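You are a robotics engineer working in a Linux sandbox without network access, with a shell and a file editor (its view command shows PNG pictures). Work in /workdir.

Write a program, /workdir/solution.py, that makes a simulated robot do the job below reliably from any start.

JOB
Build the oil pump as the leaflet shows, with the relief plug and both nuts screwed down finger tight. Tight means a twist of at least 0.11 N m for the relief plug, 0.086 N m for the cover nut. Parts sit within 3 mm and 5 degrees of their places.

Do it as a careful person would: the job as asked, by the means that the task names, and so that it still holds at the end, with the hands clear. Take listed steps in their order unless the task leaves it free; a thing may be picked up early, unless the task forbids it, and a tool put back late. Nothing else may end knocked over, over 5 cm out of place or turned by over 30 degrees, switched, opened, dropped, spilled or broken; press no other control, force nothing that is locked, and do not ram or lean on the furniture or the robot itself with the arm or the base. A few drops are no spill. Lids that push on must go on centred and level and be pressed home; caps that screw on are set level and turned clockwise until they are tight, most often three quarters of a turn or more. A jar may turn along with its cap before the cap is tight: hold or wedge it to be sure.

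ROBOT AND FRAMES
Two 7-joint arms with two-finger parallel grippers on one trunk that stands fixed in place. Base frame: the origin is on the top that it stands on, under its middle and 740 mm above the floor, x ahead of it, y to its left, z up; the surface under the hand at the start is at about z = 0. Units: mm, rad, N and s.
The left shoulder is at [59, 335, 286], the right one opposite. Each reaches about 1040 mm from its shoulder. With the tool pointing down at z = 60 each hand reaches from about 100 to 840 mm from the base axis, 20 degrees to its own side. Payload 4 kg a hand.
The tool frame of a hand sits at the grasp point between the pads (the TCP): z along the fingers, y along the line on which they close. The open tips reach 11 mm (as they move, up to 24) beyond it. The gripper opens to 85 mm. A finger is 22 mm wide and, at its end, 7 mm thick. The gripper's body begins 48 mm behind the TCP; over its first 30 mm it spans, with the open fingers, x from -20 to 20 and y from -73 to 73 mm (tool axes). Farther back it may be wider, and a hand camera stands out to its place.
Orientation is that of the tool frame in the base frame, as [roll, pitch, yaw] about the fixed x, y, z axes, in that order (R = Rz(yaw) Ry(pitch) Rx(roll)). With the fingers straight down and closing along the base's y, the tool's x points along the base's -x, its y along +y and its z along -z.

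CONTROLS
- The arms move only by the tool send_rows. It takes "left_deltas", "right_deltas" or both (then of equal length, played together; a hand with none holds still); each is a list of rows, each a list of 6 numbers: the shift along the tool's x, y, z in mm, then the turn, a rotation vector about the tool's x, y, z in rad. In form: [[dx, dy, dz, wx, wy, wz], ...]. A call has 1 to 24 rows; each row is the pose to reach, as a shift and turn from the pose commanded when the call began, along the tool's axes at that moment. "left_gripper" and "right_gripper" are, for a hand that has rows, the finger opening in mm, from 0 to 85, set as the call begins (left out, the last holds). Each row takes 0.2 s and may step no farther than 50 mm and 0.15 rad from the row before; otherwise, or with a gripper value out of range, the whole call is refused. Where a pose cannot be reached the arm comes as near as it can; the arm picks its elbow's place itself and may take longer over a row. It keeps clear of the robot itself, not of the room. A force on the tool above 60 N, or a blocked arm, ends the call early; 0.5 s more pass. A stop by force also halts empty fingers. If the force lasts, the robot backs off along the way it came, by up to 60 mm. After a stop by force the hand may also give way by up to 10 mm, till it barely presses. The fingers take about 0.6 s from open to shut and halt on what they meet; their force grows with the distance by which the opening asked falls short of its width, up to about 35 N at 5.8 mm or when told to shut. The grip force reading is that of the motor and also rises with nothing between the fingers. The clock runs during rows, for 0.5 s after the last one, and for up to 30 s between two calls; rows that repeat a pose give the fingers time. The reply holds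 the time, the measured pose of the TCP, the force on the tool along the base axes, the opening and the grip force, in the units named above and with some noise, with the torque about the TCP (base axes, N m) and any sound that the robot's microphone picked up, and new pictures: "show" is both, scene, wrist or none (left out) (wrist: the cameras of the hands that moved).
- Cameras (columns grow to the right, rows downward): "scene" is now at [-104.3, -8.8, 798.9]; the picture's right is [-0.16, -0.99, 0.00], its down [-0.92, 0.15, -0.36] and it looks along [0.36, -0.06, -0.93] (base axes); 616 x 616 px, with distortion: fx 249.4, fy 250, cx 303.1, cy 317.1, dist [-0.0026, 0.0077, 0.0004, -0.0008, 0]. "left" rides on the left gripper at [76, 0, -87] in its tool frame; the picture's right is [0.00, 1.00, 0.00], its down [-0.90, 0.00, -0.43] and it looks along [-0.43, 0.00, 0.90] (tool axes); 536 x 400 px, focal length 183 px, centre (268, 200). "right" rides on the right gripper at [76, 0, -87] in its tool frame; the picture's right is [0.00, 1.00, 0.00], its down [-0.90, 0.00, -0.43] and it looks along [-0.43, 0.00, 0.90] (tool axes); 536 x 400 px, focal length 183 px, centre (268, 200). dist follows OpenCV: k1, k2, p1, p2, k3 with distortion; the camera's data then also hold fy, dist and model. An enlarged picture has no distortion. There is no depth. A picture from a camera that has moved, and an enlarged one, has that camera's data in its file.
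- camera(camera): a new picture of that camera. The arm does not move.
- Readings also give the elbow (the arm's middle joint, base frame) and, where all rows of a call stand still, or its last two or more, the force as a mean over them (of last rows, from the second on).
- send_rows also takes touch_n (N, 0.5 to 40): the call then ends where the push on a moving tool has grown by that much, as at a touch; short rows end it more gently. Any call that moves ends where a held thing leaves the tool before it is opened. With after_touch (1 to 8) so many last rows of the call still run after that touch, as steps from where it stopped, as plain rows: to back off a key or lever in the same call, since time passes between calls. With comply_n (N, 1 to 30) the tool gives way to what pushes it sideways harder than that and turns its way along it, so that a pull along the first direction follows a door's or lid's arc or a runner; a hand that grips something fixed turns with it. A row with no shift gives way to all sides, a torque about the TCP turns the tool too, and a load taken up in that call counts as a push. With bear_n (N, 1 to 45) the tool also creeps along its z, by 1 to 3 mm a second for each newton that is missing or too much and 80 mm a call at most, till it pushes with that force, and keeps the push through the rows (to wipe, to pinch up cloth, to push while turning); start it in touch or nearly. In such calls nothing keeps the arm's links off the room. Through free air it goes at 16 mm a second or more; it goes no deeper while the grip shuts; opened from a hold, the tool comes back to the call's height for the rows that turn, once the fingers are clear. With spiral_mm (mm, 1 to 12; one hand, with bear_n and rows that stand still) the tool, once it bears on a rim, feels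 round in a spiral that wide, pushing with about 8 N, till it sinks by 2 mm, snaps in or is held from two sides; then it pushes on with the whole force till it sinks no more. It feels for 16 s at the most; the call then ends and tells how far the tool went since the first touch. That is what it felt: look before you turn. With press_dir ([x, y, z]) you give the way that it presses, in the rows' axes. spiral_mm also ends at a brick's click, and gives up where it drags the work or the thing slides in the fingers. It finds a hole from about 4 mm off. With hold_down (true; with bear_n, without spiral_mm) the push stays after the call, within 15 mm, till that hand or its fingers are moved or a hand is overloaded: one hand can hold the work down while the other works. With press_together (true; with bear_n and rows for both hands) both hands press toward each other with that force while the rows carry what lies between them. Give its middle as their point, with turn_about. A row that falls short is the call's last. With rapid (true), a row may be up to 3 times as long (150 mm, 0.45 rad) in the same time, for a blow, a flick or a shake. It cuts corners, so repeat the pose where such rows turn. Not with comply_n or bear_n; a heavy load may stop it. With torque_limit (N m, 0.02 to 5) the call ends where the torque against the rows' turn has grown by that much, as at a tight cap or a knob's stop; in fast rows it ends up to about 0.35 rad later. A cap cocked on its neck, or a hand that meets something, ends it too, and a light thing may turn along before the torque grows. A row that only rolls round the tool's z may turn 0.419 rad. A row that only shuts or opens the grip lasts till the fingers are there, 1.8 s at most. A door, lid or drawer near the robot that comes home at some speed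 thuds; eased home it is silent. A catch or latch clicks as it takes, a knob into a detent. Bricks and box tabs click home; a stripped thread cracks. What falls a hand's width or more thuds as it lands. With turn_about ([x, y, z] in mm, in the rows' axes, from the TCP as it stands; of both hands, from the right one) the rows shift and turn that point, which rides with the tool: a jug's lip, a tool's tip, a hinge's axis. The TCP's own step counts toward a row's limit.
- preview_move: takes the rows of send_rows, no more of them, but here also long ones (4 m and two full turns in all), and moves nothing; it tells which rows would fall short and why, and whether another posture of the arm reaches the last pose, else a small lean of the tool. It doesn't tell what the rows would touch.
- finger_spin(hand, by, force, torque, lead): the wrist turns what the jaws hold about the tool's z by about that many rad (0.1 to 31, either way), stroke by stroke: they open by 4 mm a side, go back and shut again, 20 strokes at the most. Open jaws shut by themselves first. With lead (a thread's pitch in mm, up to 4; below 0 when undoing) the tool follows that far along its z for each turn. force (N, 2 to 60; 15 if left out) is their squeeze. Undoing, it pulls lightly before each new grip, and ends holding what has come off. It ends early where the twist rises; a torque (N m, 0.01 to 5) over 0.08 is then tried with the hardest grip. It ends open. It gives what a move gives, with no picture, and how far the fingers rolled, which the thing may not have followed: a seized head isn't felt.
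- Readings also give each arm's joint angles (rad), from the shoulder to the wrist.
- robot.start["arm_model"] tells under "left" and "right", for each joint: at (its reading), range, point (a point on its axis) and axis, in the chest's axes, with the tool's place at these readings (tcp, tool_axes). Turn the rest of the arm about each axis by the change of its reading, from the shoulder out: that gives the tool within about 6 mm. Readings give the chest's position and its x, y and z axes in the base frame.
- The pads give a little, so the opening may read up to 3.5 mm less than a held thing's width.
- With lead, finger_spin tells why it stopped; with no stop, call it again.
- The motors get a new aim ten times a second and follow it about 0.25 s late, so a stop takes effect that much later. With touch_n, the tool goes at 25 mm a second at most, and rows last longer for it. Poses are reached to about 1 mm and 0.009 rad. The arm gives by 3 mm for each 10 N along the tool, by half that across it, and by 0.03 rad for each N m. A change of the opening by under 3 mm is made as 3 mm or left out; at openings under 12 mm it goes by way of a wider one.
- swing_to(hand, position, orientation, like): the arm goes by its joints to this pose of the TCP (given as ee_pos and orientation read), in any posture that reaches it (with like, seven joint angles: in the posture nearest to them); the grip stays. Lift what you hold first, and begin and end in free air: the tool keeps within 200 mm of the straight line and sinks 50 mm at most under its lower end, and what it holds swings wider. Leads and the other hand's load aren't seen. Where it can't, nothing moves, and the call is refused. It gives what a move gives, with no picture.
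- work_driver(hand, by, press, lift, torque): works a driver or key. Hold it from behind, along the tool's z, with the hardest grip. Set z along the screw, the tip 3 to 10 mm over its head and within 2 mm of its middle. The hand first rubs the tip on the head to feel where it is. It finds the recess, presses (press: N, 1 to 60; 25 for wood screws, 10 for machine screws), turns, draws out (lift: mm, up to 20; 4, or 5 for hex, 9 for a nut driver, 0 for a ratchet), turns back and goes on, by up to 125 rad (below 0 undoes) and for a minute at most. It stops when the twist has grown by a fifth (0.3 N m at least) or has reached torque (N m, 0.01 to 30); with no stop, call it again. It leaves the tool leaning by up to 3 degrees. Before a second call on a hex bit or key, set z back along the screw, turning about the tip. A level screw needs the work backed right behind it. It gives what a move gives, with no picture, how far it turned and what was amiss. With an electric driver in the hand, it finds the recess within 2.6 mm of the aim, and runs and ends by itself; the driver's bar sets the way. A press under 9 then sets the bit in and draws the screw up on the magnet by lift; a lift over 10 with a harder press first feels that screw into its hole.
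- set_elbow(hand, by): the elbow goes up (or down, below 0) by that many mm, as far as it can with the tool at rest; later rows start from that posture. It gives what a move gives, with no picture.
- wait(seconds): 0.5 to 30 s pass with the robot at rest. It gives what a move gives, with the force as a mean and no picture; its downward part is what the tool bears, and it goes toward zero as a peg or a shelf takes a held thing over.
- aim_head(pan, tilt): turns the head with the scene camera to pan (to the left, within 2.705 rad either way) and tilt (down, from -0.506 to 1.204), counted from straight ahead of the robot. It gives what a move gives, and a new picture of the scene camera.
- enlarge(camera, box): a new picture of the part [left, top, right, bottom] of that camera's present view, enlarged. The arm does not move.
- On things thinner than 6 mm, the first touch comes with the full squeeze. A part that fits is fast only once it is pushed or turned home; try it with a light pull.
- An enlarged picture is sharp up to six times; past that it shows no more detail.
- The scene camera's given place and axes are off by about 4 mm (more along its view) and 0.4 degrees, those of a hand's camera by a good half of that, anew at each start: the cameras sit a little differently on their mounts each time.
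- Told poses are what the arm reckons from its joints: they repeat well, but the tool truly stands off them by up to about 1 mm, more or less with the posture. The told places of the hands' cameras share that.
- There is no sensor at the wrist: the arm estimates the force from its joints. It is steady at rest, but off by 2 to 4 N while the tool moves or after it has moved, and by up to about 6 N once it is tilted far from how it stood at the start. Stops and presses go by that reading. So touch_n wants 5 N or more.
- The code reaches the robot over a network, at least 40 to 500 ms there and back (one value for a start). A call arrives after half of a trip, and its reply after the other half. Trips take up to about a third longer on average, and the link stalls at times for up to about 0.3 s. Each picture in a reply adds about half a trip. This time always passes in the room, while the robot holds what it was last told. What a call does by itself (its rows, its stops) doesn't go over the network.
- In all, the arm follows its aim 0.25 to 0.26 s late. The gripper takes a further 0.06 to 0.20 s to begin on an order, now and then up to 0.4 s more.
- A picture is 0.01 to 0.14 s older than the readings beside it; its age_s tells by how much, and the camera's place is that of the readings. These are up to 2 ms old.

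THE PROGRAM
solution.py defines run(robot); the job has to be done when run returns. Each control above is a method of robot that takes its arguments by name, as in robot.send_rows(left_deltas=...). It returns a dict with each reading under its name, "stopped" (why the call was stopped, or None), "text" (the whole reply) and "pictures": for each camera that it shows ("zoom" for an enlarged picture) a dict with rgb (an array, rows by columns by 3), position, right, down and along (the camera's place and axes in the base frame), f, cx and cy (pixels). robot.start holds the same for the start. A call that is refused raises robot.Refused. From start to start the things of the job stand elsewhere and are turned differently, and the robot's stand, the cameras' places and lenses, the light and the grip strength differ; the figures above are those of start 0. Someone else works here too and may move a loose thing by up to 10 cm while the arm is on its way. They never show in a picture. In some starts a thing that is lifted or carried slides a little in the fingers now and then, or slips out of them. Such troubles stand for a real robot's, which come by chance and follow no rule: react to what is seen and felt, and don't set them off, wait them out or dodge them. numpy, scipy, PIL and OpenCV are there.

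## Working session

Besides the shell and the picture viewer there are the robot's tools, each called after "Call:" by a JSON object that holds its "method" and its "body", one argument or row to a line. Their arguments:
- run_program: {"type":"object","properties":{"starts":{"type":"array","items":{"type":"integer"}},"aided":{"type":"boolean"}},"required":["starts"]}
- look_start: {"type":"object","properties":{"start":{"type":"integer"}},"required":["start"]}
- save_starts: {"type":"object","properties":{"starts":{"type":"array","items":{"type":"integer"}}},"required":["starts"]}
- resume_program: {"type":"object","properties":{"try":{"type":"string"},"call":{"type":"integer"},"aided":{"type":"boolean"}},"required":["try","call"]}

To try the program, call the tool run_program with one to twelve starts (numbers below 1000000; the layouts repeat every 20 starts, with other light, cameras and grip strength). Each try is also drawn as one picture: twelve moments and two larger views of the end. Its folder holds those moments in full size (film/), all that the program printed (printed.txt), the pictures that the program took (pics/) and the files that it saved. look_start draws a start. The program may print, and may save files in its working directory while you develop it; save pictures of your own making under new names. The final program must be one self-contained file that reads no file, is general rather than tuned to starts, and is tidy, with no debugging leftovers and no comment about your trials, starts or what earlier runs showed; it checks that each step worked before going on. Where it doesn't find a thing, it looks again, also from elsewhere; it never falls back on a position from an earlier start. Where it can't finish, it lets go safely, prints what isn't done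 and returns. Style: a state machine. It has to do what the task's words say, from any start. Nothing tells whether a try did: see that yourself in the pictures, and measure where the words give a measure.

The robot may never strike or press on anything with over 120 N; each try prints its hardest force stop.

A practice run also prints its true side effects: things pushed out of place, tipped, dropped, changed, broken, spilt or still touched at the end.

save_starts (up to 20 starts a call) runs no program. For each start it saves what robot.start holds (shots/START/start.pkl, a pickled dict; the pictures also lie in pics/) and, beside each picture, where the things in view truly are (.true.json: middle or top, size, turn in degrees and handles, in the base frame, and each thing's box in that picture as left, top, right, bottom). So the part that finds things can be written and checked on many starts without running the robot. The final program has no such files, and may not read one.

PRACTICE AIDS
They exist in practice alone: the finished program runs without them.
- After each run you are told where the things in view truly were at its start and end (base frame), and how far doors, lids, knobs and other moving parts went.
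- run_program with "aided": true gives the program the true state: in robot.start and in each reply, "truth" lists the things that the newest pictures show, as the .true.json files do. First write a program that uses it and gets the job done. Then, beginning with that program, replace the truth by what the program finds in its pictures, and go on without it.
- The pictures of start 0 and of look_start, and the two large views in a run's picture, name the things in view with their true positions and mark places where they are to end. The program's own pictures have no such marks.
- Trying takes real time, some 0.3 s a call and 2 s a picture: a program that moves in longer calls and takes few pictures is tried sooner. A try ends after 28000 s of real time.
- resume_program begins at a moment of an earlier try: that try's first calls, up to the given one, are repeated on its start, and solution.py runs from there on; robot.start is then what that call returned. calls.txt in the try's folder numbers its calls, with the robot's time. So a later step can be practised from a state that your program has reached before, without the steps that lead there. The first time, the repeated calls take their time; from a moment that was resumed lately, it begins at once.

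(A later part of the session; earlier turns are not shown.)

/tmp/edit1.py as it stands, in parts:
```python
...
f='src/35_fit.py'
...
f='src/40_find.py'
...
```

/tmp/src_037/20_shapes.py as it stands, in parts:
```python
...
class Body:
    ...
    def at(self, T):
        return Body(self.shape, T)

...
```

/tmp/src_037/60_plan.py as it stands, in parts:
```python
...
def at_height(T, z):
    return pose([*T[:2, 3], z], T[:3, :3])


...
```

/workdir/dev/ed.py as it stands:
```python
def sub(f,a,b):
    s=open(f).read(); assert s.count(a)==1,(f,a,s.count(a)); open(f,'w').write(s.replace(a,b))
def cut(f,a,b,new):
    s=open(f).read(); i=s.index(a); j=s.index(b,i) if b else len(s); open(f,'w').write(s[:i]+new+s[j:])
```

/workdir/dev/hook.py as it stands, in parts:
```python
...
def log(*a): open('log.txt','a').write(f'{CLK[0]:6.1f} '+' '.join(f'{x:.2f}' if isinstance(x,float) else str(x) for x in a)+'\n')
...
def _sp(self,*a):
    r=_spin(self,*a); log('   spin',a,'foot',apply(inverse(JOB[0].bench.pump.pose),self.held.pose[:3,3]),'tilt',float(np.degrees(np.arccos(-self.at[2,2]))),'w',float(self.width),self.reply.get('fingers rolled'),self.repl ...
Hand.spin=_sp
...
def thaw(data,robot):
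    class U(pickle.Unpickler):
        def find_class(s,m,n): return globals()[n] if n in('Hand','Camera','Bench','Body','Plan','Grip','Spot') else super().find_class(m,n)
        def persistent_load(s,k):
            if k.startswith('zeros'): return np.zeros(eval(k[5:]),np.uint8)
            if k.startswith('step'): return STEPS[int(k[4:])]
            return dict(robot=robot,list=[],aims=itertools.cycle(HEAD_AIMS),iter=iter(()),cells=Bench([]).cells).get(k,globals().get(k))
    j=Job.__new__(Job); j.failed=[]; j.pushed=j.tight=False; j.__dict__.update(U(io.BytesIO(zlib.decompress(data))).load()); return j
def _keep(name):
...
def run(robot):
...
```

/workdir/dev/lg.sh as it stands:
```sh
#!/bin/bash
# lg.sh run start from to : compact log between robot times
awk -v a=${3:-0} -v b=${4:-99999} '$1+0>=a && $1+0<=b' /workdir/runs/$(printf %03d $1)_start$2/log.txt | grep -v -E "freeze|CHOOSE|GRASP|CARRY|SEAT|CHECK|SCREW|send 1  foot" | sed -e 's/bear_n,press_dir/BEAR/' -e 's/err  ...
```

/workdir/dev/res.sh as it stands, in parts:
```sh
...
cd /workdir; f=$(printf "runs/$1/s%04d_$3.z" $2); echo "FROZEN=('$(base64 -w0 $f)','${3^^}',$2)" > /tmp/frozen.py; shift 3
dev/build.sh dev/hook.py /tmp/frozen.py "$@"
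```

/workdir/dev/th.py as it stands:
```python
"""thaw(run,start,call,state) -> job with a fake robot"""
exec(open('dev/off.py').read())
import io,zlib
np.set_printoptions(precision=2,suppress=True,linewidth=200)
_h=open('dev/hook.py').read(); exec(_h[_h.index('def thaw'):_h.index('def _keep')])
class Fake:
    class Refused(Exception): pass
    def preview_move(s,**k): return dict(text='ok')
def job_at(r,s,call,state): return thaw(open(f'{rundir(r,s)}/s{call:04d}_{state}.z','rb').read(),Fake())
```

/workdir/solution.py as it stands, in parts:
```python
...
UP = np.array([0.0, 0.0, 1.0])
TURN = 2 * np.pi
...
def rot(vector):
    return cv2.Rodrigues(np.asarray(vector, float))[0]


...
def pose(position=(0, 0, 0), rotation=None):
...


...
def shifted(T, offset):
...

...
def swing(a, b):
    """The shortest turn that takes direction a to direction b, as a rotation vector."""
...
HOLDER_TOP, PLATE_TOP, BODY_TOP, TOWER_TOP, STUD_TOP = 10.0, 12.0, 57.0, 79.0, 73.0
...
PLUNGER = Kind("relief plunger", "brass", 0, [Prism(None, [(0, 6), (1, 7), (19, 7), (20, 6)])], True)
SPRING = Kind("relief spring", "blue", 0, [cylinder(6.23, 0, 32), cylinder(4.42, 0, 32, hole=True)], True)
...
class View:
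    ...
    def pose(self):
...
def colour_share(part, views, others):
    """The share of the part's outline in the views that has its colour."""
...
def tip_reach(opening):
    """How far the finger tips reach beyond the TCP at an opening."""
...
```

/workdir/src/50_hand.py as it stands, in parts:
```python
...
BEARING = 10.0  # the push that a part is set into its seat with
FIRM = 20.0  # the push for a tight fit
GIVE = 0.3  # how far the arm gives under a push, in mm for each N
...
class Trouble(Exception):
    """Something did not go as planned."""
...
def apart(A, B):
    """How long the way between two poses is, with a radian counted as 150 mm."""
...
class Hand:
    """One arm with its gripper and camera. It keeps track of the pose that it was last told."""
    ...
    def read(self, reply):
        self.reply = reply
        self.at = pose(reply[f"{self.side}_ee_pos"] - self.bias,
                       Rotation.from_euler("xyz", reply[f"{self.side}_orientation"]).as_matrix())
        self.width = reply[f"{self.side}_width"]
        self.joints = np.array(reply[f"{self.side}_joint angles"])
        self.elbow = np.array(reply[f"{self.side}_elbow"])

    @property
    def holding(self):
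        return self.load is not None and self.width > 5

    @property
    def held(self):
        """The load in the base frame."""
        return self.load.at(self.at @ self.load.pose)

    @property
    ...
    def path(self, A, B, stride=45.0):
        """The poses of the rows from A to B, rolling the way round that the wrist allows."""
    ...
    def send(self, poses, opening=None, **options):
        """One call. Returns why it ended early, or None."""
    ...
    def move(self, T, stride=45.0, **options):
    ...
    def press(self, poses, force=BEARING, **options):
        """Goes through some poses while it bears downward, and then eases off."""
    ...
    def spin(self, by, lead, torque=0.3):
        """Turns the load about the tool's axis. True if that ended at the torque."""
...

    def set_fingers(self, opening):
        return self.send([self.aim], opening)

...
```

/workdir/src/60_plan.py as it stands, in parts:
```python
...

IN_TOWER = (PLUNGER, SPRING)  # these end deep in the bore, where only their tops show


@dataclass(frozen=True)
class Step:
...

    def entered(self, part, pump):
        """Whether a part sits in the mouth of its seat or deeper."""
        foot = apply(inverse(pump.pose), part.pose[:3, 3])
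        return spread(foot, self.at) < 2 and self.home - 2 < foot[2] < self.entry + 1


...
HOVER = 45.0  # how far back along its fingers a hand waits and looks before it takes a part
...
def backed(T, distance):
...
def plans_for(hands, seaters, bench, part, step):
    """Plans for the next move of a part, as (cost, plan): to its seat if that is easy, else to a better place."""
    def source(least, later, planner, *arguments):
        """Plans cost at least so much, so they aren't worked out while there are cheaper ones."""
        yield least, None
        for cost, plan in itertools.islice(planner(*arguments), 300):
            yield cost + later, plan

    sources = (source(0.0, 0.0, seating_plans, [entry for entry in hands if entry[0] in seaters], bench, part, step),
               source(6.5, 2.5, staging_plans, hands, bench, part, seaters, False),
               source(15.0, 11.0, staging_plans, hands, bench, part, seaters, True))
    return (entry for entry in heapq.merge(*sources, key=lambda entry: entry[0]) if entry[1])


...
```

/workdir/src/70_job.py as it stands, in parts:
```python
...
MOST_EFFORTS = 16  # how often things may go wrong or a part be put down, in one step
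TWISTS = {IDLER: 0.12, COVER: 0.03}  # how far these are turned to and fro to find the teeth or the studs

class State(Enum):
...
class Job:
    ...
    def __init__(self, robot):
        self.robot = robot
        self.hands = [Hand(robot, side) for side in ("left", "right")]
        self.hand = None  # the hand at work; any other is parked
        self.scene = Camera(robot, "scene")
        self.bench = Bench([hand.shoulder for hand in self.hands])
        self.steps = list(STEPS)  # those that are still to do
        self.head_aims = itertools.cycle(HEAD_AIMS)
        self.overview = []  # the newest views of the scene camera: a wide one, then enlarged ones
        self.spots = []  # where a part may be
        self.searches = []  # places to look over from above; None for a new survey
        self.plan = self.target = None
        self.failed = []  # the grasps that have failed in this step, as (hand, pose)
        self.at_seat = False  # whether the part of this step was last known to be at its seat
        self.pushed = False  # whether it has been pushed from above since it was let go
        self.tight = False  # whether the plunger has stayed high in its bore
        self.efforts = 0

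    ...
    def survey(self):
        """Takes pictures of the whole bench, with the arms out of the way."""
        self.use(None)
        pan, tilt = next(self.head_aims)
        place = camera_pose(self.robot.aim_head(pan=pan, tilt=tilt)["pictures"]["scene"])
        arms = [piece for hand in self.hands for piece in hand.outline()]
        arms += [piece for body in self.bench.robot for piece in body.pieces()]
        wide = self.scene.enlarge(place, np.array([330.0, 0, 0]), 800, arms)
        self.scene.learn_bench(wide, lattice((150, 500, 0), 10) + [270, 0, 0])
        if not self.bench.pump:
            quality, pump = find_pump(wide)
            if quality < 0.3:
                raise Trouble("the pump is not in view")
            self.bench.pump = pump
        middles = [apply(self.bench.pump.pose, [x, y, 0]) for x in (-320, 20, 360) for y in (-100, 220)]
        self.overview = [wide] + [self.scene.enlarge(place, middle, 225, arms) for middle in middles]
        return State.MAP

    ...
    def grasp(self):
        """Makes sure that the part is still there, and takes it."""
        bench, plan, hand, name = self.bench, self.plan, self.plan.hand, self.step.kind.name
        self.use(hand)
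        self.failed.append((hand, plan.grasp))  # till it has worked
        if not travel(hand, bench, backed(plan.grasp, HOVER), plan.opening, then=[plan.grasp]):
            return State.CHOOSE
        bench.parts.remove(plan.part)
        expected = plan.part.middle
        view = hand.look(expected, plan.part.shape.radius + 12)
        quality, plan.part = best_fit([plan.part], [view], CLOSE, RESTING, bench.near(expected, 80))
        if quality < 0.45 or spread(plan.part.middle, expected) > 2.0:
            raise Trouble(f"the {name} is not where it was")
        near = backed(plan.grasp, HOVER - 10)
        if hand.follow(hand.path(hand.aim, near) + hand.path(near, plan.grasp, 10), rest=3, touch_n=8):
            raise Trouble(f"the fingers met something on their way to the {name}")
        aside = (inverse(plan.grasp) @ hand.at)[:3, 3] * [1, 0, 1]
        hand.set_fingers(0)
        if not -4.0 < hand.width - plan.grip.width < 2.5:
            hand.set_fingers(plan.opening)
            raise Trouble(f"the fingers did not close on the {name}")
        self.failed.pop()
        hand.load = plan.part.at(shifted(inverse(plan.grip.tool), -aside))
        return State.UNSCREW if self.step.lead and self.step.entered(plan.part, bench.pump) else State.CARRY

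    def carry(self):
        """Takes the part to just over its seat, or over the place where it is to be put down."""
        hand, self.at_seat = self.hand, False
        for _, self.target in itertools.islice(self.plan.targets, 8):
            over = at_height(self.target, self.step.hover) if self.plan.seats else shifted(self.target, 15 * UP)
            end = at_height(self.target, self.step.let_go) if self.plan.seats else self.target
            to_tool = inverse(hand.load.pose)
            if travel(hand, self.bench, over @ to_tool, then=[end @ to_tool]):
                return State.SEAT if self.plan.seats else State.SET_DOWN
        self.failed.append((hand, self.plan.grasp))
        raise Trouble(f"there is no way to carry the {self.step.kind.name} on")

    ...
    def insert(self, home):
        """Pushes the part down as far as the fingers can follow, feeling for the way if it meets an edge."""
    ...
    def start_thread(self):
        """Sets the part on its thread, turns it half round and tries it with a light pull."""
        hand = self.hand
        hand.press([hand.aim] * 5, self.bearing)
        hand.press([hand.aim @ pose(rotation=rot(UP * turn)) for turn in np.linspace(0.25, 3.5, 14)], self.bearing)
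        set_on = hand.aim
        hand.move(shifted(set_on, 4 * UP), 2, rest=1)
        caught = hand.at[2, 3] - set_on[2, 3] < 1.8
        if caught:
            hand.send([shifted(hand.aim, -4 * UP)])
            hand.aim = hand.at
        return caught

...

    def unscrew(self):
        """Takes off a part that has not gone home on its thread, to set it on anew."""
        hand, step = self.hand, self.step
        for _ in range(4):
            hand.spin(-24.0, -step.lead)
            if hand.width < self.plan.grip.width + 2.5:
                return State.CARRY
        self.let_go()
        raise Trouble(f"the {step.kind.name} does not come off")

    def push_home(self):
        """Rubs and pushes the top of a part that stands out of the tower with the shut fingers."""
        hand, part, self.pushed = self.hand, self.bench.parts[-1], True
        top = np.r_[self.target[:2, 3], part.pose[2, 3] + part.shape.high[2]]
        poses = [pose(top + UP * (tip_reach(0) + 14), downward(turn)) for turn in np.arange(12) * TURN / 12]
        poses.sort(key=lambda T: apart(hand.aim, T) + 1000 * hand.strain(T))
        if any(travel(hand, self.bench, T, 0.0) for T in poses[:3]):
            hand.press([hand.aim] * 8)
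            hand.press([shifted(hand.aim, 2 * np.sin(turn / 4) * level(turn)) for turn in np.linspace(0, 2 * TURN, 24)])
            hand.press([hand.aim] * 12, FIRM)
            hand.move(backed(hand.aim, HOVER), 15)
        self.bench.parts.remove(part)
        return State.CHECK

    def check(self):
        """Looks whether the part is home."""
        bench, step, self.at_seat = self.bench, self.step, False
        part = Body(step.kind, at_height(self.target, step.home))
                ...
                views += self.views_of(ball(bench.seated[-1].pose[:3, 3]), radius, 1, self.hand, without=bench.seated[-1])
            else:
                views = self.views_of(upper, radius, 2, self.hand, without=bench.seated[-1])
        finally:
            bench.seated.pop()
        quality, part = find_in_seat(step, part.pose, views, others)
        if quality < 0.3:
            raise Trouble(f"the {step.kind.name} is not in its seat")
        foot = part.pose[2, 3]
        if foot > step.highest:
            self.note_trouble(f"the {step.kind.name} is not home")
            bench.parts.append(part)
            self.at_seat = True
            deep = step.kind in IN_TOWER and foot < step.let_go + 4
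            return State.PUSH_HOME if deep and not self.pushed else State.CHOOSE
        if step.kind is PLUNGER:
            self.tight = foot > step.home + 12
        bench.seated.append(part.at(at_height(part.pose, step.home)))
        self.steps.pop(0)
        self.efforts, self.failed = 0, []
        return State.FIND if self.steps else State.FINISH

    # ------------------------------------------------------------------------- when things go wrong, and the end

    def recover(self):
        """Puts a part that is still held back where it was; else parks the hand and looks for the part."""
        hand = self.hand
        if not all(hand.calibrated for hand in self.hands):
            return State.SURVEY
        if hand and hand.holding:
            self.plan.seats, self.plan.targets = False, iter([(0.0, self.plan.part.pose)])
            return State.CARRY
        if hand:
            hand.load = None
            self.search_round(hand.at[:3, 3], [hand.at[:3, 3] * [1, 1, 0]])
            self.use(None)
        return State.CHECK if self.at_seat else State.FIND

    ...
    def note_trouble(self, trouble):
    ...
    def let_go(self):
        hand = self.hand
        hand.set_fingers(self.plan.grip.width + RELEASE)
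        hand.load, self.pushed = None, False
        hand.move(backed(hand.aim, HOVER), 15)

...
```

```bash
cd /workdir && for s in 12 16 17 14; do echo == $s; grep -E "spin|plan.*seat nut" runs/038_start$s/log.txt | sed 's/  */ /g' | cut -c1-130 | tail -8; done; ls runs/038_start17/*screw* ; grep -n "finger_spin" runs/038_start17/calls.txt | tail -3 | cut -c1-400
```

```text
== 12
 874.5 spin (24.0, 1.25, 0.15) foot [52.21 24.03 68.74] tilt 0.12 w 20.00 14.84 6 None
 944.0 spin (24.0, 1.25, 0.15) foot [52.45 24.09 65.74] tilt 0.51 w 20.00 15.71 6 None
 978.9 spin (24.0, 1.25, 0.15) foot [51.86 24.2 64.64] tilt 0.49 w 20.00 3.37 4 the twist at the wrist rose to the torque asked fo
 991.4 plan left seat nut [181.78 -45.28 5.94] t0 lean 0.32 w 13.10 27.10 tips 3.35
1090.9 plan left seat nut [621.04 239.34 6. ] t0 lean 0.00 w 13.10 27.10 tips 3.35
1195.0 spin (24.0, 1.25, 0.15) foot [-51.76 -24.23 70.31] tilt 0.27 w 20.00 15.18 6 None
1267.0 spin (24.0, 1.25, 0.15) foot [-51.8 -24.26 67.51] tilt 0.94 w 20.00 15.71 6 None
1301.6 spin (24.0, 1.25, 0.15) foot [-52.13 -23.27 67.21] tilt 0.69 w 20.00 3.37 4 the twist at the wrist rose to the torque asked
== 16
 626.6 plan left seat nut [140.64 -92.97 16. ] t0 lean 0.00 w 13.10 27.10 tips 3.35
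 727.6 spin (24.0, 1.25, 0.15) foot [52.31 24.5 65.83] tilt 0.69 w 21.60 16.23 6 None
 797.5 spin (24.0, 1.25, 0.15) foot [52.26 23.7 62.53] tilt 0.56 w 21.60 15.71 6 None
 822.1 spin (24.0, 1.25, 0.15) foot [51.51 24.13 62.23] tilt 0.39 w 20.30 2.08 3 the twist at the wrist rose to the torque asked f
 833.4 plan right seat nut [222.3 156.23 6. ] t0 lean 0.00 w 13.10 27.10 tips 6.35
 953.8 spin (24.0, 1.25, 0.15) foot [-52.87 -23.45 70.82] tilt 1.11 w 21.60 13.56 5 None
1015.6 spin (24.0, 1.25, 0.15) foot [-51.7 -24.34 67.44] tilt 1.32 w 21.60 16.06 6 None
1052.1 spin (24.0, 1.25, 0.15) foot [-52.15 -23.63 66.02] tilt 1.37 w 21.60 4.71 4 the twist at the wrist rose to the torque asked
== 17
 597.7 plan left seat nut [ 226.17 -199.25 6. ] t0 lean 0.00 w 13.10 27.10 tips 3.35
 649.6 plan right seat nut [270.5 -75.8 16. ] t0 lean 0.00 w 13.10 27.10 tips 3.35
 752.9 spin (24.0, 1.25, 0.15) foot [52.17 24.3 67.81] tilt 0.27 w 21.20 14.14 6 None
 822.8 spin (24.0, 1.25, 0.15) foot [52.03 24.55 64.41] tilt 0.78 w 21.20 15.71 6 None
 858.9 spin (24.0, 1.25, 0.15) foot [51.69 24.28 63.52] tilt 0.29 w 21.20 4.28 4 the twist at the wrist rose to the torque asked f
 915.5 plan right seat nut [419.76 -40.55 6. ] t0 lean 0.00 w 13.10 27.10 tips 3.35
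1005.9 spin (24.0, 1.25, 0.15) foot [-52.25 -23.78 69.55] tilt 0.41 w 21.20 13.98 5 None
1076.8 spin (24.0, 1.25, 0.15) foot [-52.73 -25.29 71.97] tilt 1.47 w 21.20 12.04 5 None
== 14
 801.9 plan left seat nut [340.03 -30.85 16. ] t0 lean 0.00 w 13.10 27.10 tips 3.35
 893.0 spin (24.0, 1.25, 0.15) foot [52.92 23.46 69.09] tilt 0.43 w 21.30 14.31 6 None
 962.5 spin (24.0, 1.25, 0.15) foot [52.67 23.54 67.09] tilt 0.78 w 21.30 15.53 6 None
 998.9 spin (24.0, 1.25, 0.15) foot [51.28 24.27 65.9 ] tilt 1.25 w 21.30 4.28 4 the twist at the wrist rose to the torque asked f
1009.7 plan right seat nut [189.82 228.66 6. ] t0 lean 0.00 w 13.10 27.10 tips 3.35
1123.6 spin (24.0, 1.25, 0.15) foot [-53.37 -20.17 68.27] tilt 0.24 w 21.30 11.50 5 None
1187.3 spin (24.0, 1.25, 0.15) foot [-52.79 -18.65 66.78] tilt 0.80 w 21.30 12.62 5 None
1245.0 spin (24.0, 1.25, 0.15) foot [-52.22 -23.08 64.38] tilt 1.01 w 20.40 9.91 6 the twist at the wrist rose to the torque asked
runs/038_start17/s0230_screw.z
runs/038_start17/s0304_screw.z
runs/038_start17/s0353_screw.z
307:307 858.9 s finger_spin
354:354 1005.9 s finger_spin
355:355 1076.8 s finger_spin
```

```bash
cd /workdir && cat > /tmp/a.py <<'EOF'
exec(open('dev/th.py').read())
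for s in (12,14,16,17,10,13,3):
    for g in sorted(glob.glob(f'runs/038_start{s}/s*_screw.z')):
        j=thaw(open(g,'rb').read(),Fake()); h=j.hand
        n=int(g[-12:-8]); f=[x for x in sorted(glob.glob(f'runs/038_start{s}/s*_check.z')) if int(x[-12:-8])>n][:1]
        k=thaw(open(f[0],'rb').read(),Fake()).hand if f else h
        print(s,n,h.side,h.at[:3,3].round(),h.joints,h.elbow.round(),'->',k.joints,k.elbow.round())
EOF
python3 /tmp/a.py | sed 's/  */ /g'
```

```text
12 228 right [367. 128. 114.] [-1.62 -1.11 -1.81 1.37 -1.08 1.46 -1.37] [ 67. 51. 466.] -> [-1.65 -1.03 -1.84 1.3 -0.99 1.5 -0.01] [ 74. 34. 498.]
12 325 left [324. 78. 98.] [ 0.05 0.74 -1.07 2.05 0.87 0.9 0.83] [339. 324. 601.] -> [ 0.23 0.47 -0.72 2.02 0.44 0.79 1.05] [244. 295. 663.]
12 399 left [276. 182. 100.] [-0.08 0.43 -0.87 2.36 0.63 0.58 1.17] [231. 352. 670.] -> [-0.4 0.49 -1.29 2.29 0.65 0.81 0.91] [233. 414. 660.]
14 310 left [316. 129. 111.] [-0.1 0.64 -1.09 2.15 0.79 0.84 0.96] [303. 363. 628.] -> [ 0.06 0.37 -0.78 2.12 0.39 0.79 0.98] [208. 328. 680.]
14 358 left [273. 78. 100.] [ 0.03 0.94 -1.42 2.16 1.1 1.14 1.21] [396. 332. 540.] -> [ 0.34 0.38 -0.69 2.13 0.38 0.74 0.75] [205. 285. 678.]
14 390 right [226. 181. 99.] [-1.39 -0.98 -2.08 1.44 -0.87 1.24 -1.48] [-17. 14. 516.] -> [-1.71 -0.72 -2.76 1.41 -0.26 1.06 2.4 ] [ 80. -51. 601.]
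16 227 left [365. 130. 111.] [-2.08 -0.51 -2.41 2.04 -0.48 0.76 2.68] [148. 138. 650.] -> [-1.75 -0.66 -1.84 2. -0.74 1.06 1.58] [ 93. 68. 613.]
16 274 left [323. 78. 98.] [-2.12 -0.48 -2.72 2.06 -0.3 0.66 2.32] [148. 153. 658.] -> [-1.6 -0.67 -1.89 2.01 -0.76 1.02 1.58] [ 53. 63. 611.]
16 305 right [277. 182. 103.] [-1.42 -1.22 -1.67 1.36 -1.21 1.55 -1.26] [-12. 61. 425.] -> [-1.47 -1.05 -1.85 1.3 -1.01 1.49 -0.14] [ 9. 36. 488.]
17 230 left [367. 130. 111.] [-0.24 0.95 -1.41 2.04 1.07 1.18 1.33] [386. 421. 536.] -> [ 0.12 0.41 -0.59 2.01 0.32 0.8 0.68] [222. 316. 674.]
17 304 right [324. 78. 99.] [-1.48 -1.15 -1.67 1.64 -1.16 1.45 -1.21] [ 14. 54. 451.] -> [-1.5 -0.96 -1.82 1.6 -0.95 1.34 -0.1 ] [ 23. 17. 522.]
17 353 right [277. 182. 99.] [-1.44 -1.15 -1.8 1.36 -1.11 1.45 -1.3 ] [ -4. 51. 453.] -> [-1.44 -1.15 -1.8 1.36 -1.11 1.45 -1.3 ] [ -4. 51. 453.]
10 266 left [365. -71. 111.] [-1.82 -0.78 -2.38 1.57 -0.6 1.03 1.54] [118. 38. 583.] -> [-1.61 -0.98 -1.78 1.52 -0.98 1.43 0.43] [ 59. -24. 513.]
10 315 left [ 324. -122. 99.] [-1.53 -1.07 -1.87 1.48 -1.02 1.36 1.65] [ 31. -42. 481.] -> [-1.51 -1.02 -1.83 1.45 -0.97 1.42 0.4 ] [ 27. -30. 501.]
10 365 left [275. -18. 100.] [-1.7 -0.61 -2.45 1.92 -0.53 0.81 1.73] [ 76. 86. 629.] -> [-1.46 -0.67 -2.05 1.88 -0.7 1.02 0.65] [ 16. 69. 613.]
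13 315 right [ 379. -144. 111.] [ 0.91 0.46 0.52 2.06 -0.36 0.71 -1.03] [ 182. -185. 662.] -> [ 0.72 0.35 0.28 2.01 -0.15 0.79 -0.86] [ 173. -238. 681.]
13 369 right [ 386. -211. 99.] [ 0.48 0.42 0.18 2.13 -0.14 0.6 -2.13] [ 216. -256. 669.] -> [ 0.57 0.33 0.29 2.1 -0.15 0.72 -0.87] [ 180. -260. 683.]
13 421 right [ 279. -172. 99.] [ 0.97 0.31 0.44 2.37 -0.29 0.5 -1.69] [ 139. -225. 685.] -> [ 1.39 0.26 0.93 2.33 -0.34 0.69 -0.42] [ 89. -220. 691.]
3 409 right [ 366. -169. 111.] [ 0.44 0.39 -0.04 2.13 0.03 0.62 -1.39] [ 207. -266. 675.] -> [ 0.83 0.32 0.44 2.08 -0.18 0.78 -0.82] [ 154. -235. 685.]
3 459 right [ 325. -221. 100.] [ 1.32 0.68 1.39 2.35 -0.92 0.91 -1.22] [138. -73. 610.] -> [ 0.97 0.25 0.71 2.29 -0.27 0.68 -1.04] [ 127. -245. 693.]
3 513 right [ 276. -118. 100.] [ 1.43 0.44 0.85 2.29 -0.56 0.63 -1.29] [ 94. -150. 665.] -> [ 0.97 0.25 0.23 2.22 -0.08 0.68 -0.58] [ 124. -246. 693.]
```

```bash
cd /workdir && python3 - <<'EOF'
import sys; sys.path.insert(0,'dev')
from ed import *
f='src/50_hand.py'
sub(f,'''    def set_fingers(self, opening):''','''    def is_fast(self):
        """Whether the load holds against a light pull."""
        start = self.aim
        self.move(shifted(start, 4 * UP), 2, rest=1)
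        fast = self.at[2, 3] - start[2, 3] < 1.8
        if fast:
            self.send([shifted(self.aim, -4 * UP)])
            self.aim = self.at
        return fast

    def set_fingers(self, opening):''')
f='src/70_job.py'
sub(f,'''        self.pushed = False  # whether it has been pushed from above since it was let go
''','''        self.felt_home = False  # whether it has been felt to be tight, or level with the tower's rim
''')
cut(f,'''        set_on = hand.aim
''','''    def unscrew(self):''','''        return hand.is_fast()

    def screw(self):
        """Turns the part till it is tight. If the hand strays, it is set back on the part's axis between turns."""
        hand, step = self.hand, self.step
        start, way = hand.at, hand.held.pose[2, 3] - step.home
        for turns in range(1, 11):
            self.felt_home = hand.spin(TURN, step.lead, step.torque)
            if self.felt_home:
                break
            upright = rot(swing(hand.at[:3, 2], start[:3, 2])) @ hand.at[:3, :3]
            on_axis = pose(start[:3, 3] - UP * min(turns * step.lead, way), upright)
            if apart(hand.at, on_axis) > 3:
                hand.move(on_axis, 4, rest=2)
        self.let_go()
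        return State.CHECK

''')
sub(f,'''        return State.UNSCREW if self.step.lead and self.step.entered(plan.part, bench.pump) else State.CARRY
''','''        if self.step.lead and self.step.entered(plan.part, bench.pump) and hand.is_fast():
            return State.UNSCREW if self.felt_home else State.SCREW
        return State.CARRY
''')
sub(f,'''        """Takes off a part that has not gone home on its thread, to set it on anew."""''','''        """Takes off a part that has got tight before it is home, to set it on anew."""''')
sub(f,'''        hand, self.at_seat = self.hand, False
''','''        hand, self.at_seat, self.felt_home = self.hand, False, False
''')
sub(f,'''        hand, part, self.pushed = self.hand, self.bench.parts[-1], True''','''        hand, part = self.hand, self.bench.parts[-1]''')
sub(f,'''            hand.press([hand.aim] * 12, FIRM)
            hand.move(backed(hand.aim, HOVER), 15)
        self.bench.parts.remove(part)
        return State.CHECK''','''            hand.press([hand.aim] * 12, FIRM)
            self.felt_home = hand.at[2, 3] - tip_reach(0) < TOWER_TOP + 3
            hand.move(backed(hand.aim, HOVER), 15)
        if not self.felt_home:
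            self.note_trouble(f"the {part.shape.name} can't be pushed in")
            return State.CHOOSE
        self.bench.parts.remove(part)
        return State.CHECK''')
cut(f,'''        foot = part.pose[2, 3]
        if foot > step.highest''','''        return State.FIND if self.steps''','''        foot = part.pose[2, 3]
        if step.kind in IN_TOWER:  # level with the rim will do, since the next part drives it on
            home = self.felt_home or foot + step.kind.high[2] < TOWER_TOP - 3
        else:
            home = foot < step.home + 2.5 and (self.felt_home or not step.lead)
        if not home:
            self.note_trouble(f"the {step.kind.name} is not home")
            bench.parts.append(part)
            self.at_seat = True
            return State.PUSH_HOME if step.kind in IN_TOWER and foot < step.let_go + 4 else State.CHOOSE
        if step.kind is PLUNGER:
            self.tight = foot > step.home + 12
        bench.seated.append(part.at(at_height(part.pose, step.home)))
        self.steps.pop(0)
        self.efforts, self.failed, self.felt_home = 0, [], False
''')
sub(f,"hand.load, self.pushed = None, False","hand.load = None")
f='src/60_plan.py'
cut(f,'''    @property
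    def highest''','''    def entered''','')
sub(f,'''IN_TOWER = (PLUNGER, SPRING)  # these end deep in the bore, where only their tops show


''','')
sub('src/70_job.py','TWISTS = {','IN_TOWER = (PLUNGER, SPRING)  # these end deep in the bore, where only their tops show\nTWISTS = {')
sub(f,'''    return (entry for entry in heapq.merge(*sources, key''','''    if step.lead and step.entered(part, bench.pump):  # it may have to be turned
        sources = sources[:1]
    return (entry for entry in heapq.merge(*sources, key''')
sub('dev/hook.py','j.pushed=j.tight=False','j.felt_home=j.tight=False')
sub('dev/hook.py',"self.reply['stopped']); return r","self.reply['stopped'],self.joints,self.elbow.round()); return r")
EOF
sed -n 1,12p src/60_plan.py; grep -h "in seat" runs/038_start*/log.txt | awk '{print $1,$5,$6,$7,$8,$9}' | head -0; for s in 10 12 13 14 16 17 3; do grep -A12 -E "CHECK relief (plunger|spring)" runs/038_start$s/log.txt | grep "in seat" | sed 's/  */ /g' | cut -d' ' -f6-10 | tr '\n' '|'; echo; done
cat > /tmp/x6.py <<'EOF'

def experiment(job):
    _s=Hand.spin
    def sp(self,*a):
        r=_s(self,*a); log('TEXT',[ (k,v) for k,v in self.reply.items() if not k.startswith(('left_','right_','chest','head','text','clock','pictures','truth'))]); return r
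    Hand.spin=sp
    job.run(State.SCREW)
EOF
dev/res.sh 038_start17 353 screw /tmp/x6.py; python3 -c "import ast;ast.parse(open('solution.py').read())"
```

```text
# ----------------------------------------------------------------------------- the steps of the job

@dataclass(frozen=True)
class Step:
    """A part and its seat. The heights are those of the part's foot."""
    kind: Kind
    at: tuple  # in the pump's frame
    entry: float  # where it first fits something closely
    inside: float  # under this it is past all that can catch it
    let_go: float  # the fingers have to follow it this far
    home: float
    rim: float  # the level that the finger tips have to stay over
0.85 [ 0.11 -0.21 -2.39]|0.78 [ 0.47 0.67 -1.16]|
0.82 [-0.03 -0.17 -1.11] turn|0.81 [ 0.08 0.14 -1.47]|
0.76 [-0.56 -0.04 -0.89] turn|0.81 [-0.29 -0.36 -0.54] turn|
0.83 [-0.18 -0.05 -2.15] turn|0.81 [-0.36 -0.72 -1.5 ]|
0.83 [ 0.02 -0.1 -3.24]|0.81 [ 0.2 0.33 -0.79]|
0.80 [ 0.39 0.05 -0.67]|0.81 [ 0.28 0.76 -1.15]|
0.81 [1. 0.12 0.09] turn|0.80 [ 0.46 -1.08 -1.08]|
```

Call:
{"method": "resume_program", "body": {
  "try": "038_start17",
  "call": 353
}}

```text
start 17: the program ran to its end; ended at 1155 s after 22 calls; force stops 0; side effects: none; picture: runs/039_start17/film.png
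truly, at the start (base frame, mm): drive gear middle [169.0, 140.0, 43.0], turned -28.0 degrees; idler gear middle [288.0, 480.0, 13.0], turned 42.0 degrees; relief plunger middle [448.0, 70.0, 10.0], turned 119.0 degrees; relief spring middle [439.0, -94.0, 16.0], turned -53.0 degrees; pump cover middle [489.0, 374.0, 14.0], turned 42.0 degrees; relief plug middle [460.0, 147.0, 11.0], turned 45.0 degrees; cover nut middle [226.0, -199.0, 6.0], turned 54.0 degrees; cover nut middle [359.0, 199.0, 18.0], turned 157.0 degrees; leaflet middle [604.0, -14.0, 133.0], turned -92.0 degrees; relief valve holder middle [295.0, -85.0, 11.0], turned -90.0 degrees; oil filter middle [680.0, 530.0, 55.0], turned -90.0 degrees; pump gear holder middle [295.0, 345.0, 13.0], turned -90.0 degrees; engine oil bottle middle [670.0, 650.0, 112.0], turned -82.0 degrees
truly, at the end (base frame, mm): drive gear middle [300.0, 147.0, 61.0], turned -37.0 degrees; idler gear middle [300.0, 113.0, 45.0], turned -17.0 degrees; relief plunger middle [366.0, 130.0, 28.0], turned 121.0 degrees; relief spring middle [367.0, 130.0, 54.0], turned -34.0 degrees; pump cover middle [300.0, 131.0, 71.0], turned -89.0 degrees; relief plug middle [366.0, 130.0, 82.0], turned 31.0 degrees; cover nut middle [324.0, 78.0, 71.0], turned 95.0 degrees; cover nut middle [276.0, 182.0, 71.0], turned 169.0 degrees
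The pump is built.
clock 1155 views 2 real 232
```

```bash
cd /workdir && sed 's/  */ /g' runs/039_start17/log.txt | cut -c1-330
```

```text
 0.0 SCREW cover nut right
 978.9 spin (6.283185307179586, 1.25, 0.15) foot [-51.39 -23.15 71.35] tilt 0.76 w 21.20 6.28 3 None [-1.47 -1.05 -1.98 1.38 -0.98 1.32 -1.35] [ 9. 34. 490.]
 978.9 TEXT [('stopped', None), ('fingers rolled', 6.283), ('strokes', 3)]
 980.1 send 3 foot [-51.2 -24.31 70.35] err [ 0.01 0.92 -0.15] [-0.11 0.06 0. ] w 21.20 F [ 0.2 -0.1 0. ] 
1010.9 spin (6.283185307179586, 1.25, 0.15) foot [-52.06 -24.1 69.65] tilt 0.69 w 21.20 6.28 3 None [-1.43 -1.17 -1.76 1.37 -1.15 1.48 -1.27] [ -7. 55. 443.]
1010.9 TEXT [('stopped', None), ('fingers rolled', 6.283), ('strokes', 3)]
1044.3 spin (6.283185307179586, 1.25, 0.15) foot [-52.17 -23.92 70.25] tilt 0.97 w 21.20 6.28 3 None [-1.46 -1.07 -1.93 1.38 -1.02 1.35 -1.33] [ 5. 39. 481.]
1044.3 TEXT [('stopped', None), ('fingers rolled', 6.283), ('strokes', 3)]
1045.5 send 3 foot [-52.17 -24.32 67.95] err [-0.82 0.36 -0.24] [ 0. 0.23 -0.06] w 21.20 F [-1.3 -1.1 -1.2] 
1076.3 spin (6.283185307179586, 1.25, 0.15) foot [-51.93 -23.78 66.95] tilt 0.64 w 21.20 6.28 3 None [-1.43 -1.18 -1.76 1.37 -1.16 1.48 -1.27] [ -8. 56. 440.]
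1076.3 TEXT [('stopped', None), ('fingers rolled', 6.283), ('strokes', 3)]
1111.0 spin (6.283185307179586, 1.25, 0.15) foot [-51.81 -23.63 67.35] tilt 0.69 w 21.20 6.28 3 None [-1.45 -1.11 -1.89 1.38 -1.06 1.38 -1.32] [ 1. 44. 469.]
1111.0 TEXT [('stopped', None), ('fingers rolled', 6.283), ('strokes', 3)]
1112.2 send 3 foot [-51.61 -23.53 64.85] err [0.31 0.25 0.35] [ 0.3 -0.17 0. ] w 21.20 F [ 0.1 0.4 -0.8] 
1137.0 spin (6.283185307179586, 1.25, 0.15) foot [-52.07 -24.75 64.25] tilt 0.59 w 21.20 2.58 3 the twist at the wrist rose to the torque asked for [-1.48 -1.07 -1.97 1.37 -0.99 1.33 -0.14] [ 10. 39. 483.]
1137.0 TEXT [('stopped', 'the twist at the wrist rose to the torque asked for'), ('fingers rolled', 2.583), ('strokes', 3)]
1137.8 send 1 foot [-52.07 -24.75 64.25] err [0. 0. 0.] [0. 0. 0.] w 21.20 F [-0.9 0.5 0.1] 
1139.0 CHECK cover nut right
1146.5 in seat 0 0.83 [ 0.31 -0.34 -0.03] turn [-0.06 0.19 50.28] colour 1.00
1146.5 FINISH right
1154.8 swing right [-0.76 -0.09 0.19 1.55 0.01 1.68 1.85] -> [-0.91 -0.08 0.06 1.54 0. 1.68 1.86] 1.10
```

```bash
cd /workdir; dev/lg.sh 38 10 0 9999 170 | grep -B3 -A5 "TROUBLE" | cut -c1-170; echo == 12; dev/lg.sh 38 12 985 1135 170 | grep -v spots | cut -c1-150; echo == 3; dev/lg.sh 38 3 0 800 170 | grep -E "plan|TROUBLE|spot [0-9]|DRAG|SURVEY|hover" | tail -32 | cut -c1-120
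```

```text
 427.9 plan right seat plug [306.22 -181.67 10.4 ] t0 lean 0.00 w 22 36.00 tips 12.10
 433.1 hover 70 0.82 [-0.3 -0.16 -0.25] [0.4 -0.09 0.26]
 436.1 send 8 touch_n at [306.4 -182.66 44.01] w 36.30 F [2.2 -1.5 1.2] stopped in row 6 (right hand): TOUCH
 436.1 TROUBLE grasp Trouble('the fingers met something on their way to the relief plug')
 436.1 RECOVER relief plug right
 443.5 swing right [-0.29 -0.12 0.58 1.56 0.07 1.68 1.78] -> [-0.81 -0.08 0.14 1.54 0.01 1.68 1.84] 2.50
 448.7 spots 71 [('plung', 272, -175, 1.0)]
 465.6 spot 72 plunger [272.19 -175.21 12. ] 1.00 -> plug [273.61 -176.03 10.4 ] t0 0.77
 465.6 plan left seat plug [273.61 -176.03 10.4 ] t0 lean 0.00 w 22 36.00 tips 10.60
== 12
 991.4 in seat 82 0.85 [-0.29 -0.1 -0.35] turn [0.12 -0.14 49.87] colour 1.00
 991.4 plan left seat nut [181.78 -45.28 5.94] t0 lean 0.32 w 13.10 27.10 tips 3.35
 991.4 DRAG cover nut left
 998.3 send 17 at [307.7 28.4 163.6] w 0.00 F [0.5 1.5 -1. ] 
1002.5 send 16 at [277.8 15.3 88.4] w 0.00 F [-1.1 2.5 -1. ] 
1005.6 send 8 touch_n at [287.4 24.5 45.3] w 0.00 F [-1.8 1.8 -1.1] 
1007.6 send 5 BEAR at [290.1 23.4 36.4] w 0.00 F [2.1 1.9 11.5] 
1011.2 send 8 BEAR at [272.4 7. 39.9] w 0.00 F [-0.7 0.3 7.8] 
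1035.6 spot 84 nut [277.32 14.57 7.95] 2.00 -> nut [278.33 11.21 6. ] t0 0.78
1035.6 plan left STAGE nut [278.33 11.21 6. ] t0 lean 0.00 w 16.80 30.80 tips 4.00
1044.8 hover 87 0.83 [0.22 0.62 -0.2 ] [0.72 0.12 0.75]
1048.8 send 8 touch_n at [278.1 18.9 27.9] w 30.80 F [-1.1 1.6 -0.7] 
1050.3 send 1 at [278.1 18.9 28. ] w 14.70 F [-1.2 1.7 -0.7] 
1056.1 send 16 foot [-34.05 221.15 215.92] w 12.90 F [-1.9 0.3 -0.1] 
1060.0 send 15 foot [-110.44 320.98 15.69] w 12.90 F [-1.1 2.3 -1.3] 
1060.0 SET_DOWN cover nut left
1060.0 in hand 88 0.53 0.43 shift [0.32 -0.08 0.57] turn [0.02 -0.37 -0.16]
1062.9 send 5 touch_n foot [-110.27 320.77 0.32] w 12.90 F [-1.5 0.5 -2.6] 
1090.9 spot 89 nut [620. 240. 6.] 2.00 -> nut [621.04 239.34 6. ] t0 0.74
1090.9 plan left seat nut [621.04 239.34 6. ] t0 lean 0.00 w 13.10 27.10 tips 3.35
1106.8 hover 95 0.79 [-0.16 0.06 -0.13] [-0.3 0.09 1.48]
1110.7 send 8 touch_n at [621.4 239.5 27.5] w 27.10 F [-1.1 1.3 -0.7] 
1112.3 send 1 at [621.4 239.5 27.4] w 12.90 F [-1. 1.5 -0.6] 
1117.8 send 20 foot [-52.23 -24.02 79.47] w 12.90 F [-0.2 0.1 -1.9] 
1117.8 in hand 96 0.77 0.68 shift [-0.17 -0.2 -0.03] turn [-0. -0.26 0.05]
1117.8 pump 0.48 [0.37 0.3 -0. ] [-0.06]
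1120.4 send 3 foot [-51.98 -22.95 75.01] w 12.90 F [-0.6 0.7 -0.8] 
1122.3 send 5 BEAR foot [-51.84 -24.15 73.31] w 12.90 F [-4.8 0.9 10.7] 
1129.6 send 14 BEAR foot [-52.09 -23.34 72.61] w 12.90 F [-2.8 1.6 8.5] 
1132.5 send 4 foot [-52.16 -23.32 72.71] w 12.90 F [-1.4 -1.3 -15.5] 
== 3
 175.6 spot 37 gear [142.56 -57.88 25. ] 0.89 -> gear [147.06 -58.11 12.5 ] t0 0.72
 198.2 spot 40 plunger [429.51 -181.66 12. ] 0.84 -> plunger [425.57 -181.14 10. ] t0 0.81
 198.2 SURVEY drive gear right
 233.6 spot 54 plunger [196.15 -436.72 12. ] 0.86 -> nut [195.9 -442.41 6. ] t0 0.81
 257.3 spot 59 spring [362.03 -217.59 28. ] 1.00 -> None 
 273.7 spot 65 spring [361.8 -121.59 28. ] 1.00 -> spring [352.75 -146.2 28. ] t0 0.77
 273.7 plan right seat gear [220.94 -192.72 43. ] t0 lean 15.00 w 12 26.00 tips 41.08
 284.8 hover 72 0.66 [0.21 0.14 -0.07] [-0.21 0.27 0.06]
 310.1 plan right seat gear [147.06 -58.11 12.5 ] t0 lean 0.00 w 38.40 52.40 tips 16.50
 315.6 hover 76 0.03 [2.51 2.97 0. ] [0. 0. 0.6]
 315.6 TROUBLE grasp Trouble('the idler gear is not where it was')
 362.7 spot 78 gear [63.45 -92.03 25. ] 0.85 -> gear [61.05 -92.78 12.5 ] t0 0.69
 362.7 plan left seat gear [61.05 -92.78 12.5 ] t0 lean 15.00 w 38.40 52.40 tips 14.97
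 388.6 hover 85 0.71 [0.42 -0.06 0. ] [0.03 0.05 -0.12]
 421.0 plan left seat plunger [425.57 -181.14 10. ] t0 lean 0.00 w 14 28.00 tips 14.50
 449.7 hover 89 0.84 [0.63 -0.95 -0.02] [-0.11 0.06 -0. ]
 471.9 plan left seat plunger [426.2 -182.09 9.98] t0 lean 0.12 w 14 28.00 tips 14.50
 471.9 DRAG relief spring left
 522.4 spot 95 spring [346.41 -122.54 28. ] 2.00 -> spring [358.97 -135.02 17.06] t87 0.54
 522.4 plan left seat plunger [426.2 -182.09 9.98] t0 lean 0.12 w 14 28.00 tips 14.50
 522.4 DRAG relief spring right
 563.8 spot 102 spring [352.63 -111.36 17.06] 2.00 -> spring [351.01 -101.16 18.38] t89 0.53
 563.8 plan right STAGE spring [351.01 -101.16 18.38] t89 lean 45.53 w 13 27.00 tips 5.39
 574.6 hover 109 0.53 [0.13 -0.85 -0.42] [0.92 0.29 -0.5 ]
 605.3 spot 111 spring [500. -40. 16.] 2.00 -> spring [500.17 -39.72 16. ] t0 0.85
 605.3 plan right seat spring [500.17 -39.72 16. ] t0 lean 0.00 w 13 27.00 tips 20.00
 611.5 hover 118 0.90 [-0.3 0.41 -0.05] [-0.51 -0.09 -0. ]
 634.2 plan right STAGE plug [374.93 -203.07 22.4 ] t0 lean 15.00 w 22 36.00 tips 5.52
 645.8 hover 124 0.62 [0.64 -0.79 -0.29] [-0.27 -0.41 0.12]
 697.6 spot 126 plug [500. -40. 10.4] 2.00 -> plug [500.01 -39.17 10.4 ] t0 0.72
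 697.6 plan right seat plug [500.01 -39.17 10.4 ] t0 lean 0.00 w 22 36.00 tips 10.60
 712.5 hover 133 0.77 [0.07 -0.62 -0.23] [0.02 0.01 0.21]
```

```bash
cd /workdir && python3 - <<'EOF'
import sys; sys.path.insert(0,'dev')
from ed import *
sub('src/50_hand.py','FIRM = 20.0','FIRM = 25.0')
sub('src/70_job.py','''        if quality < 0.3:
            raise Trouble(f"the {step.kind.name} is not in its seat")''','''        if quality < 0.3 or colour_share(part, views, others) < 0.4:
            raise Trouble(f"the {step.kind.name} is not in its seat")''')
EOF
grep -h "in seat" runs/03[678]_*/log.txt | awk '{print $NF}' | sort -n | head -8 | tr '\n' ' '; grep -h "in seat" runs/03[678]_*/log.txt | awk '{print $5}' | sort -n | head -8 | tr '\n' ' '
dev/build.sh dev/hook.py && python3 -c "import ast;ast.parse(open('solution.py').read())"; df -h /workdir | tail -1
```

```text
0.89 0.89 0.90 0.90 0.91 0.94 0.94 0.95 0.59 0.61 0.62 0.62 0.63 0.64 0.64 0.64 /dev/vda        252G  5.2G   76G   7% /
```

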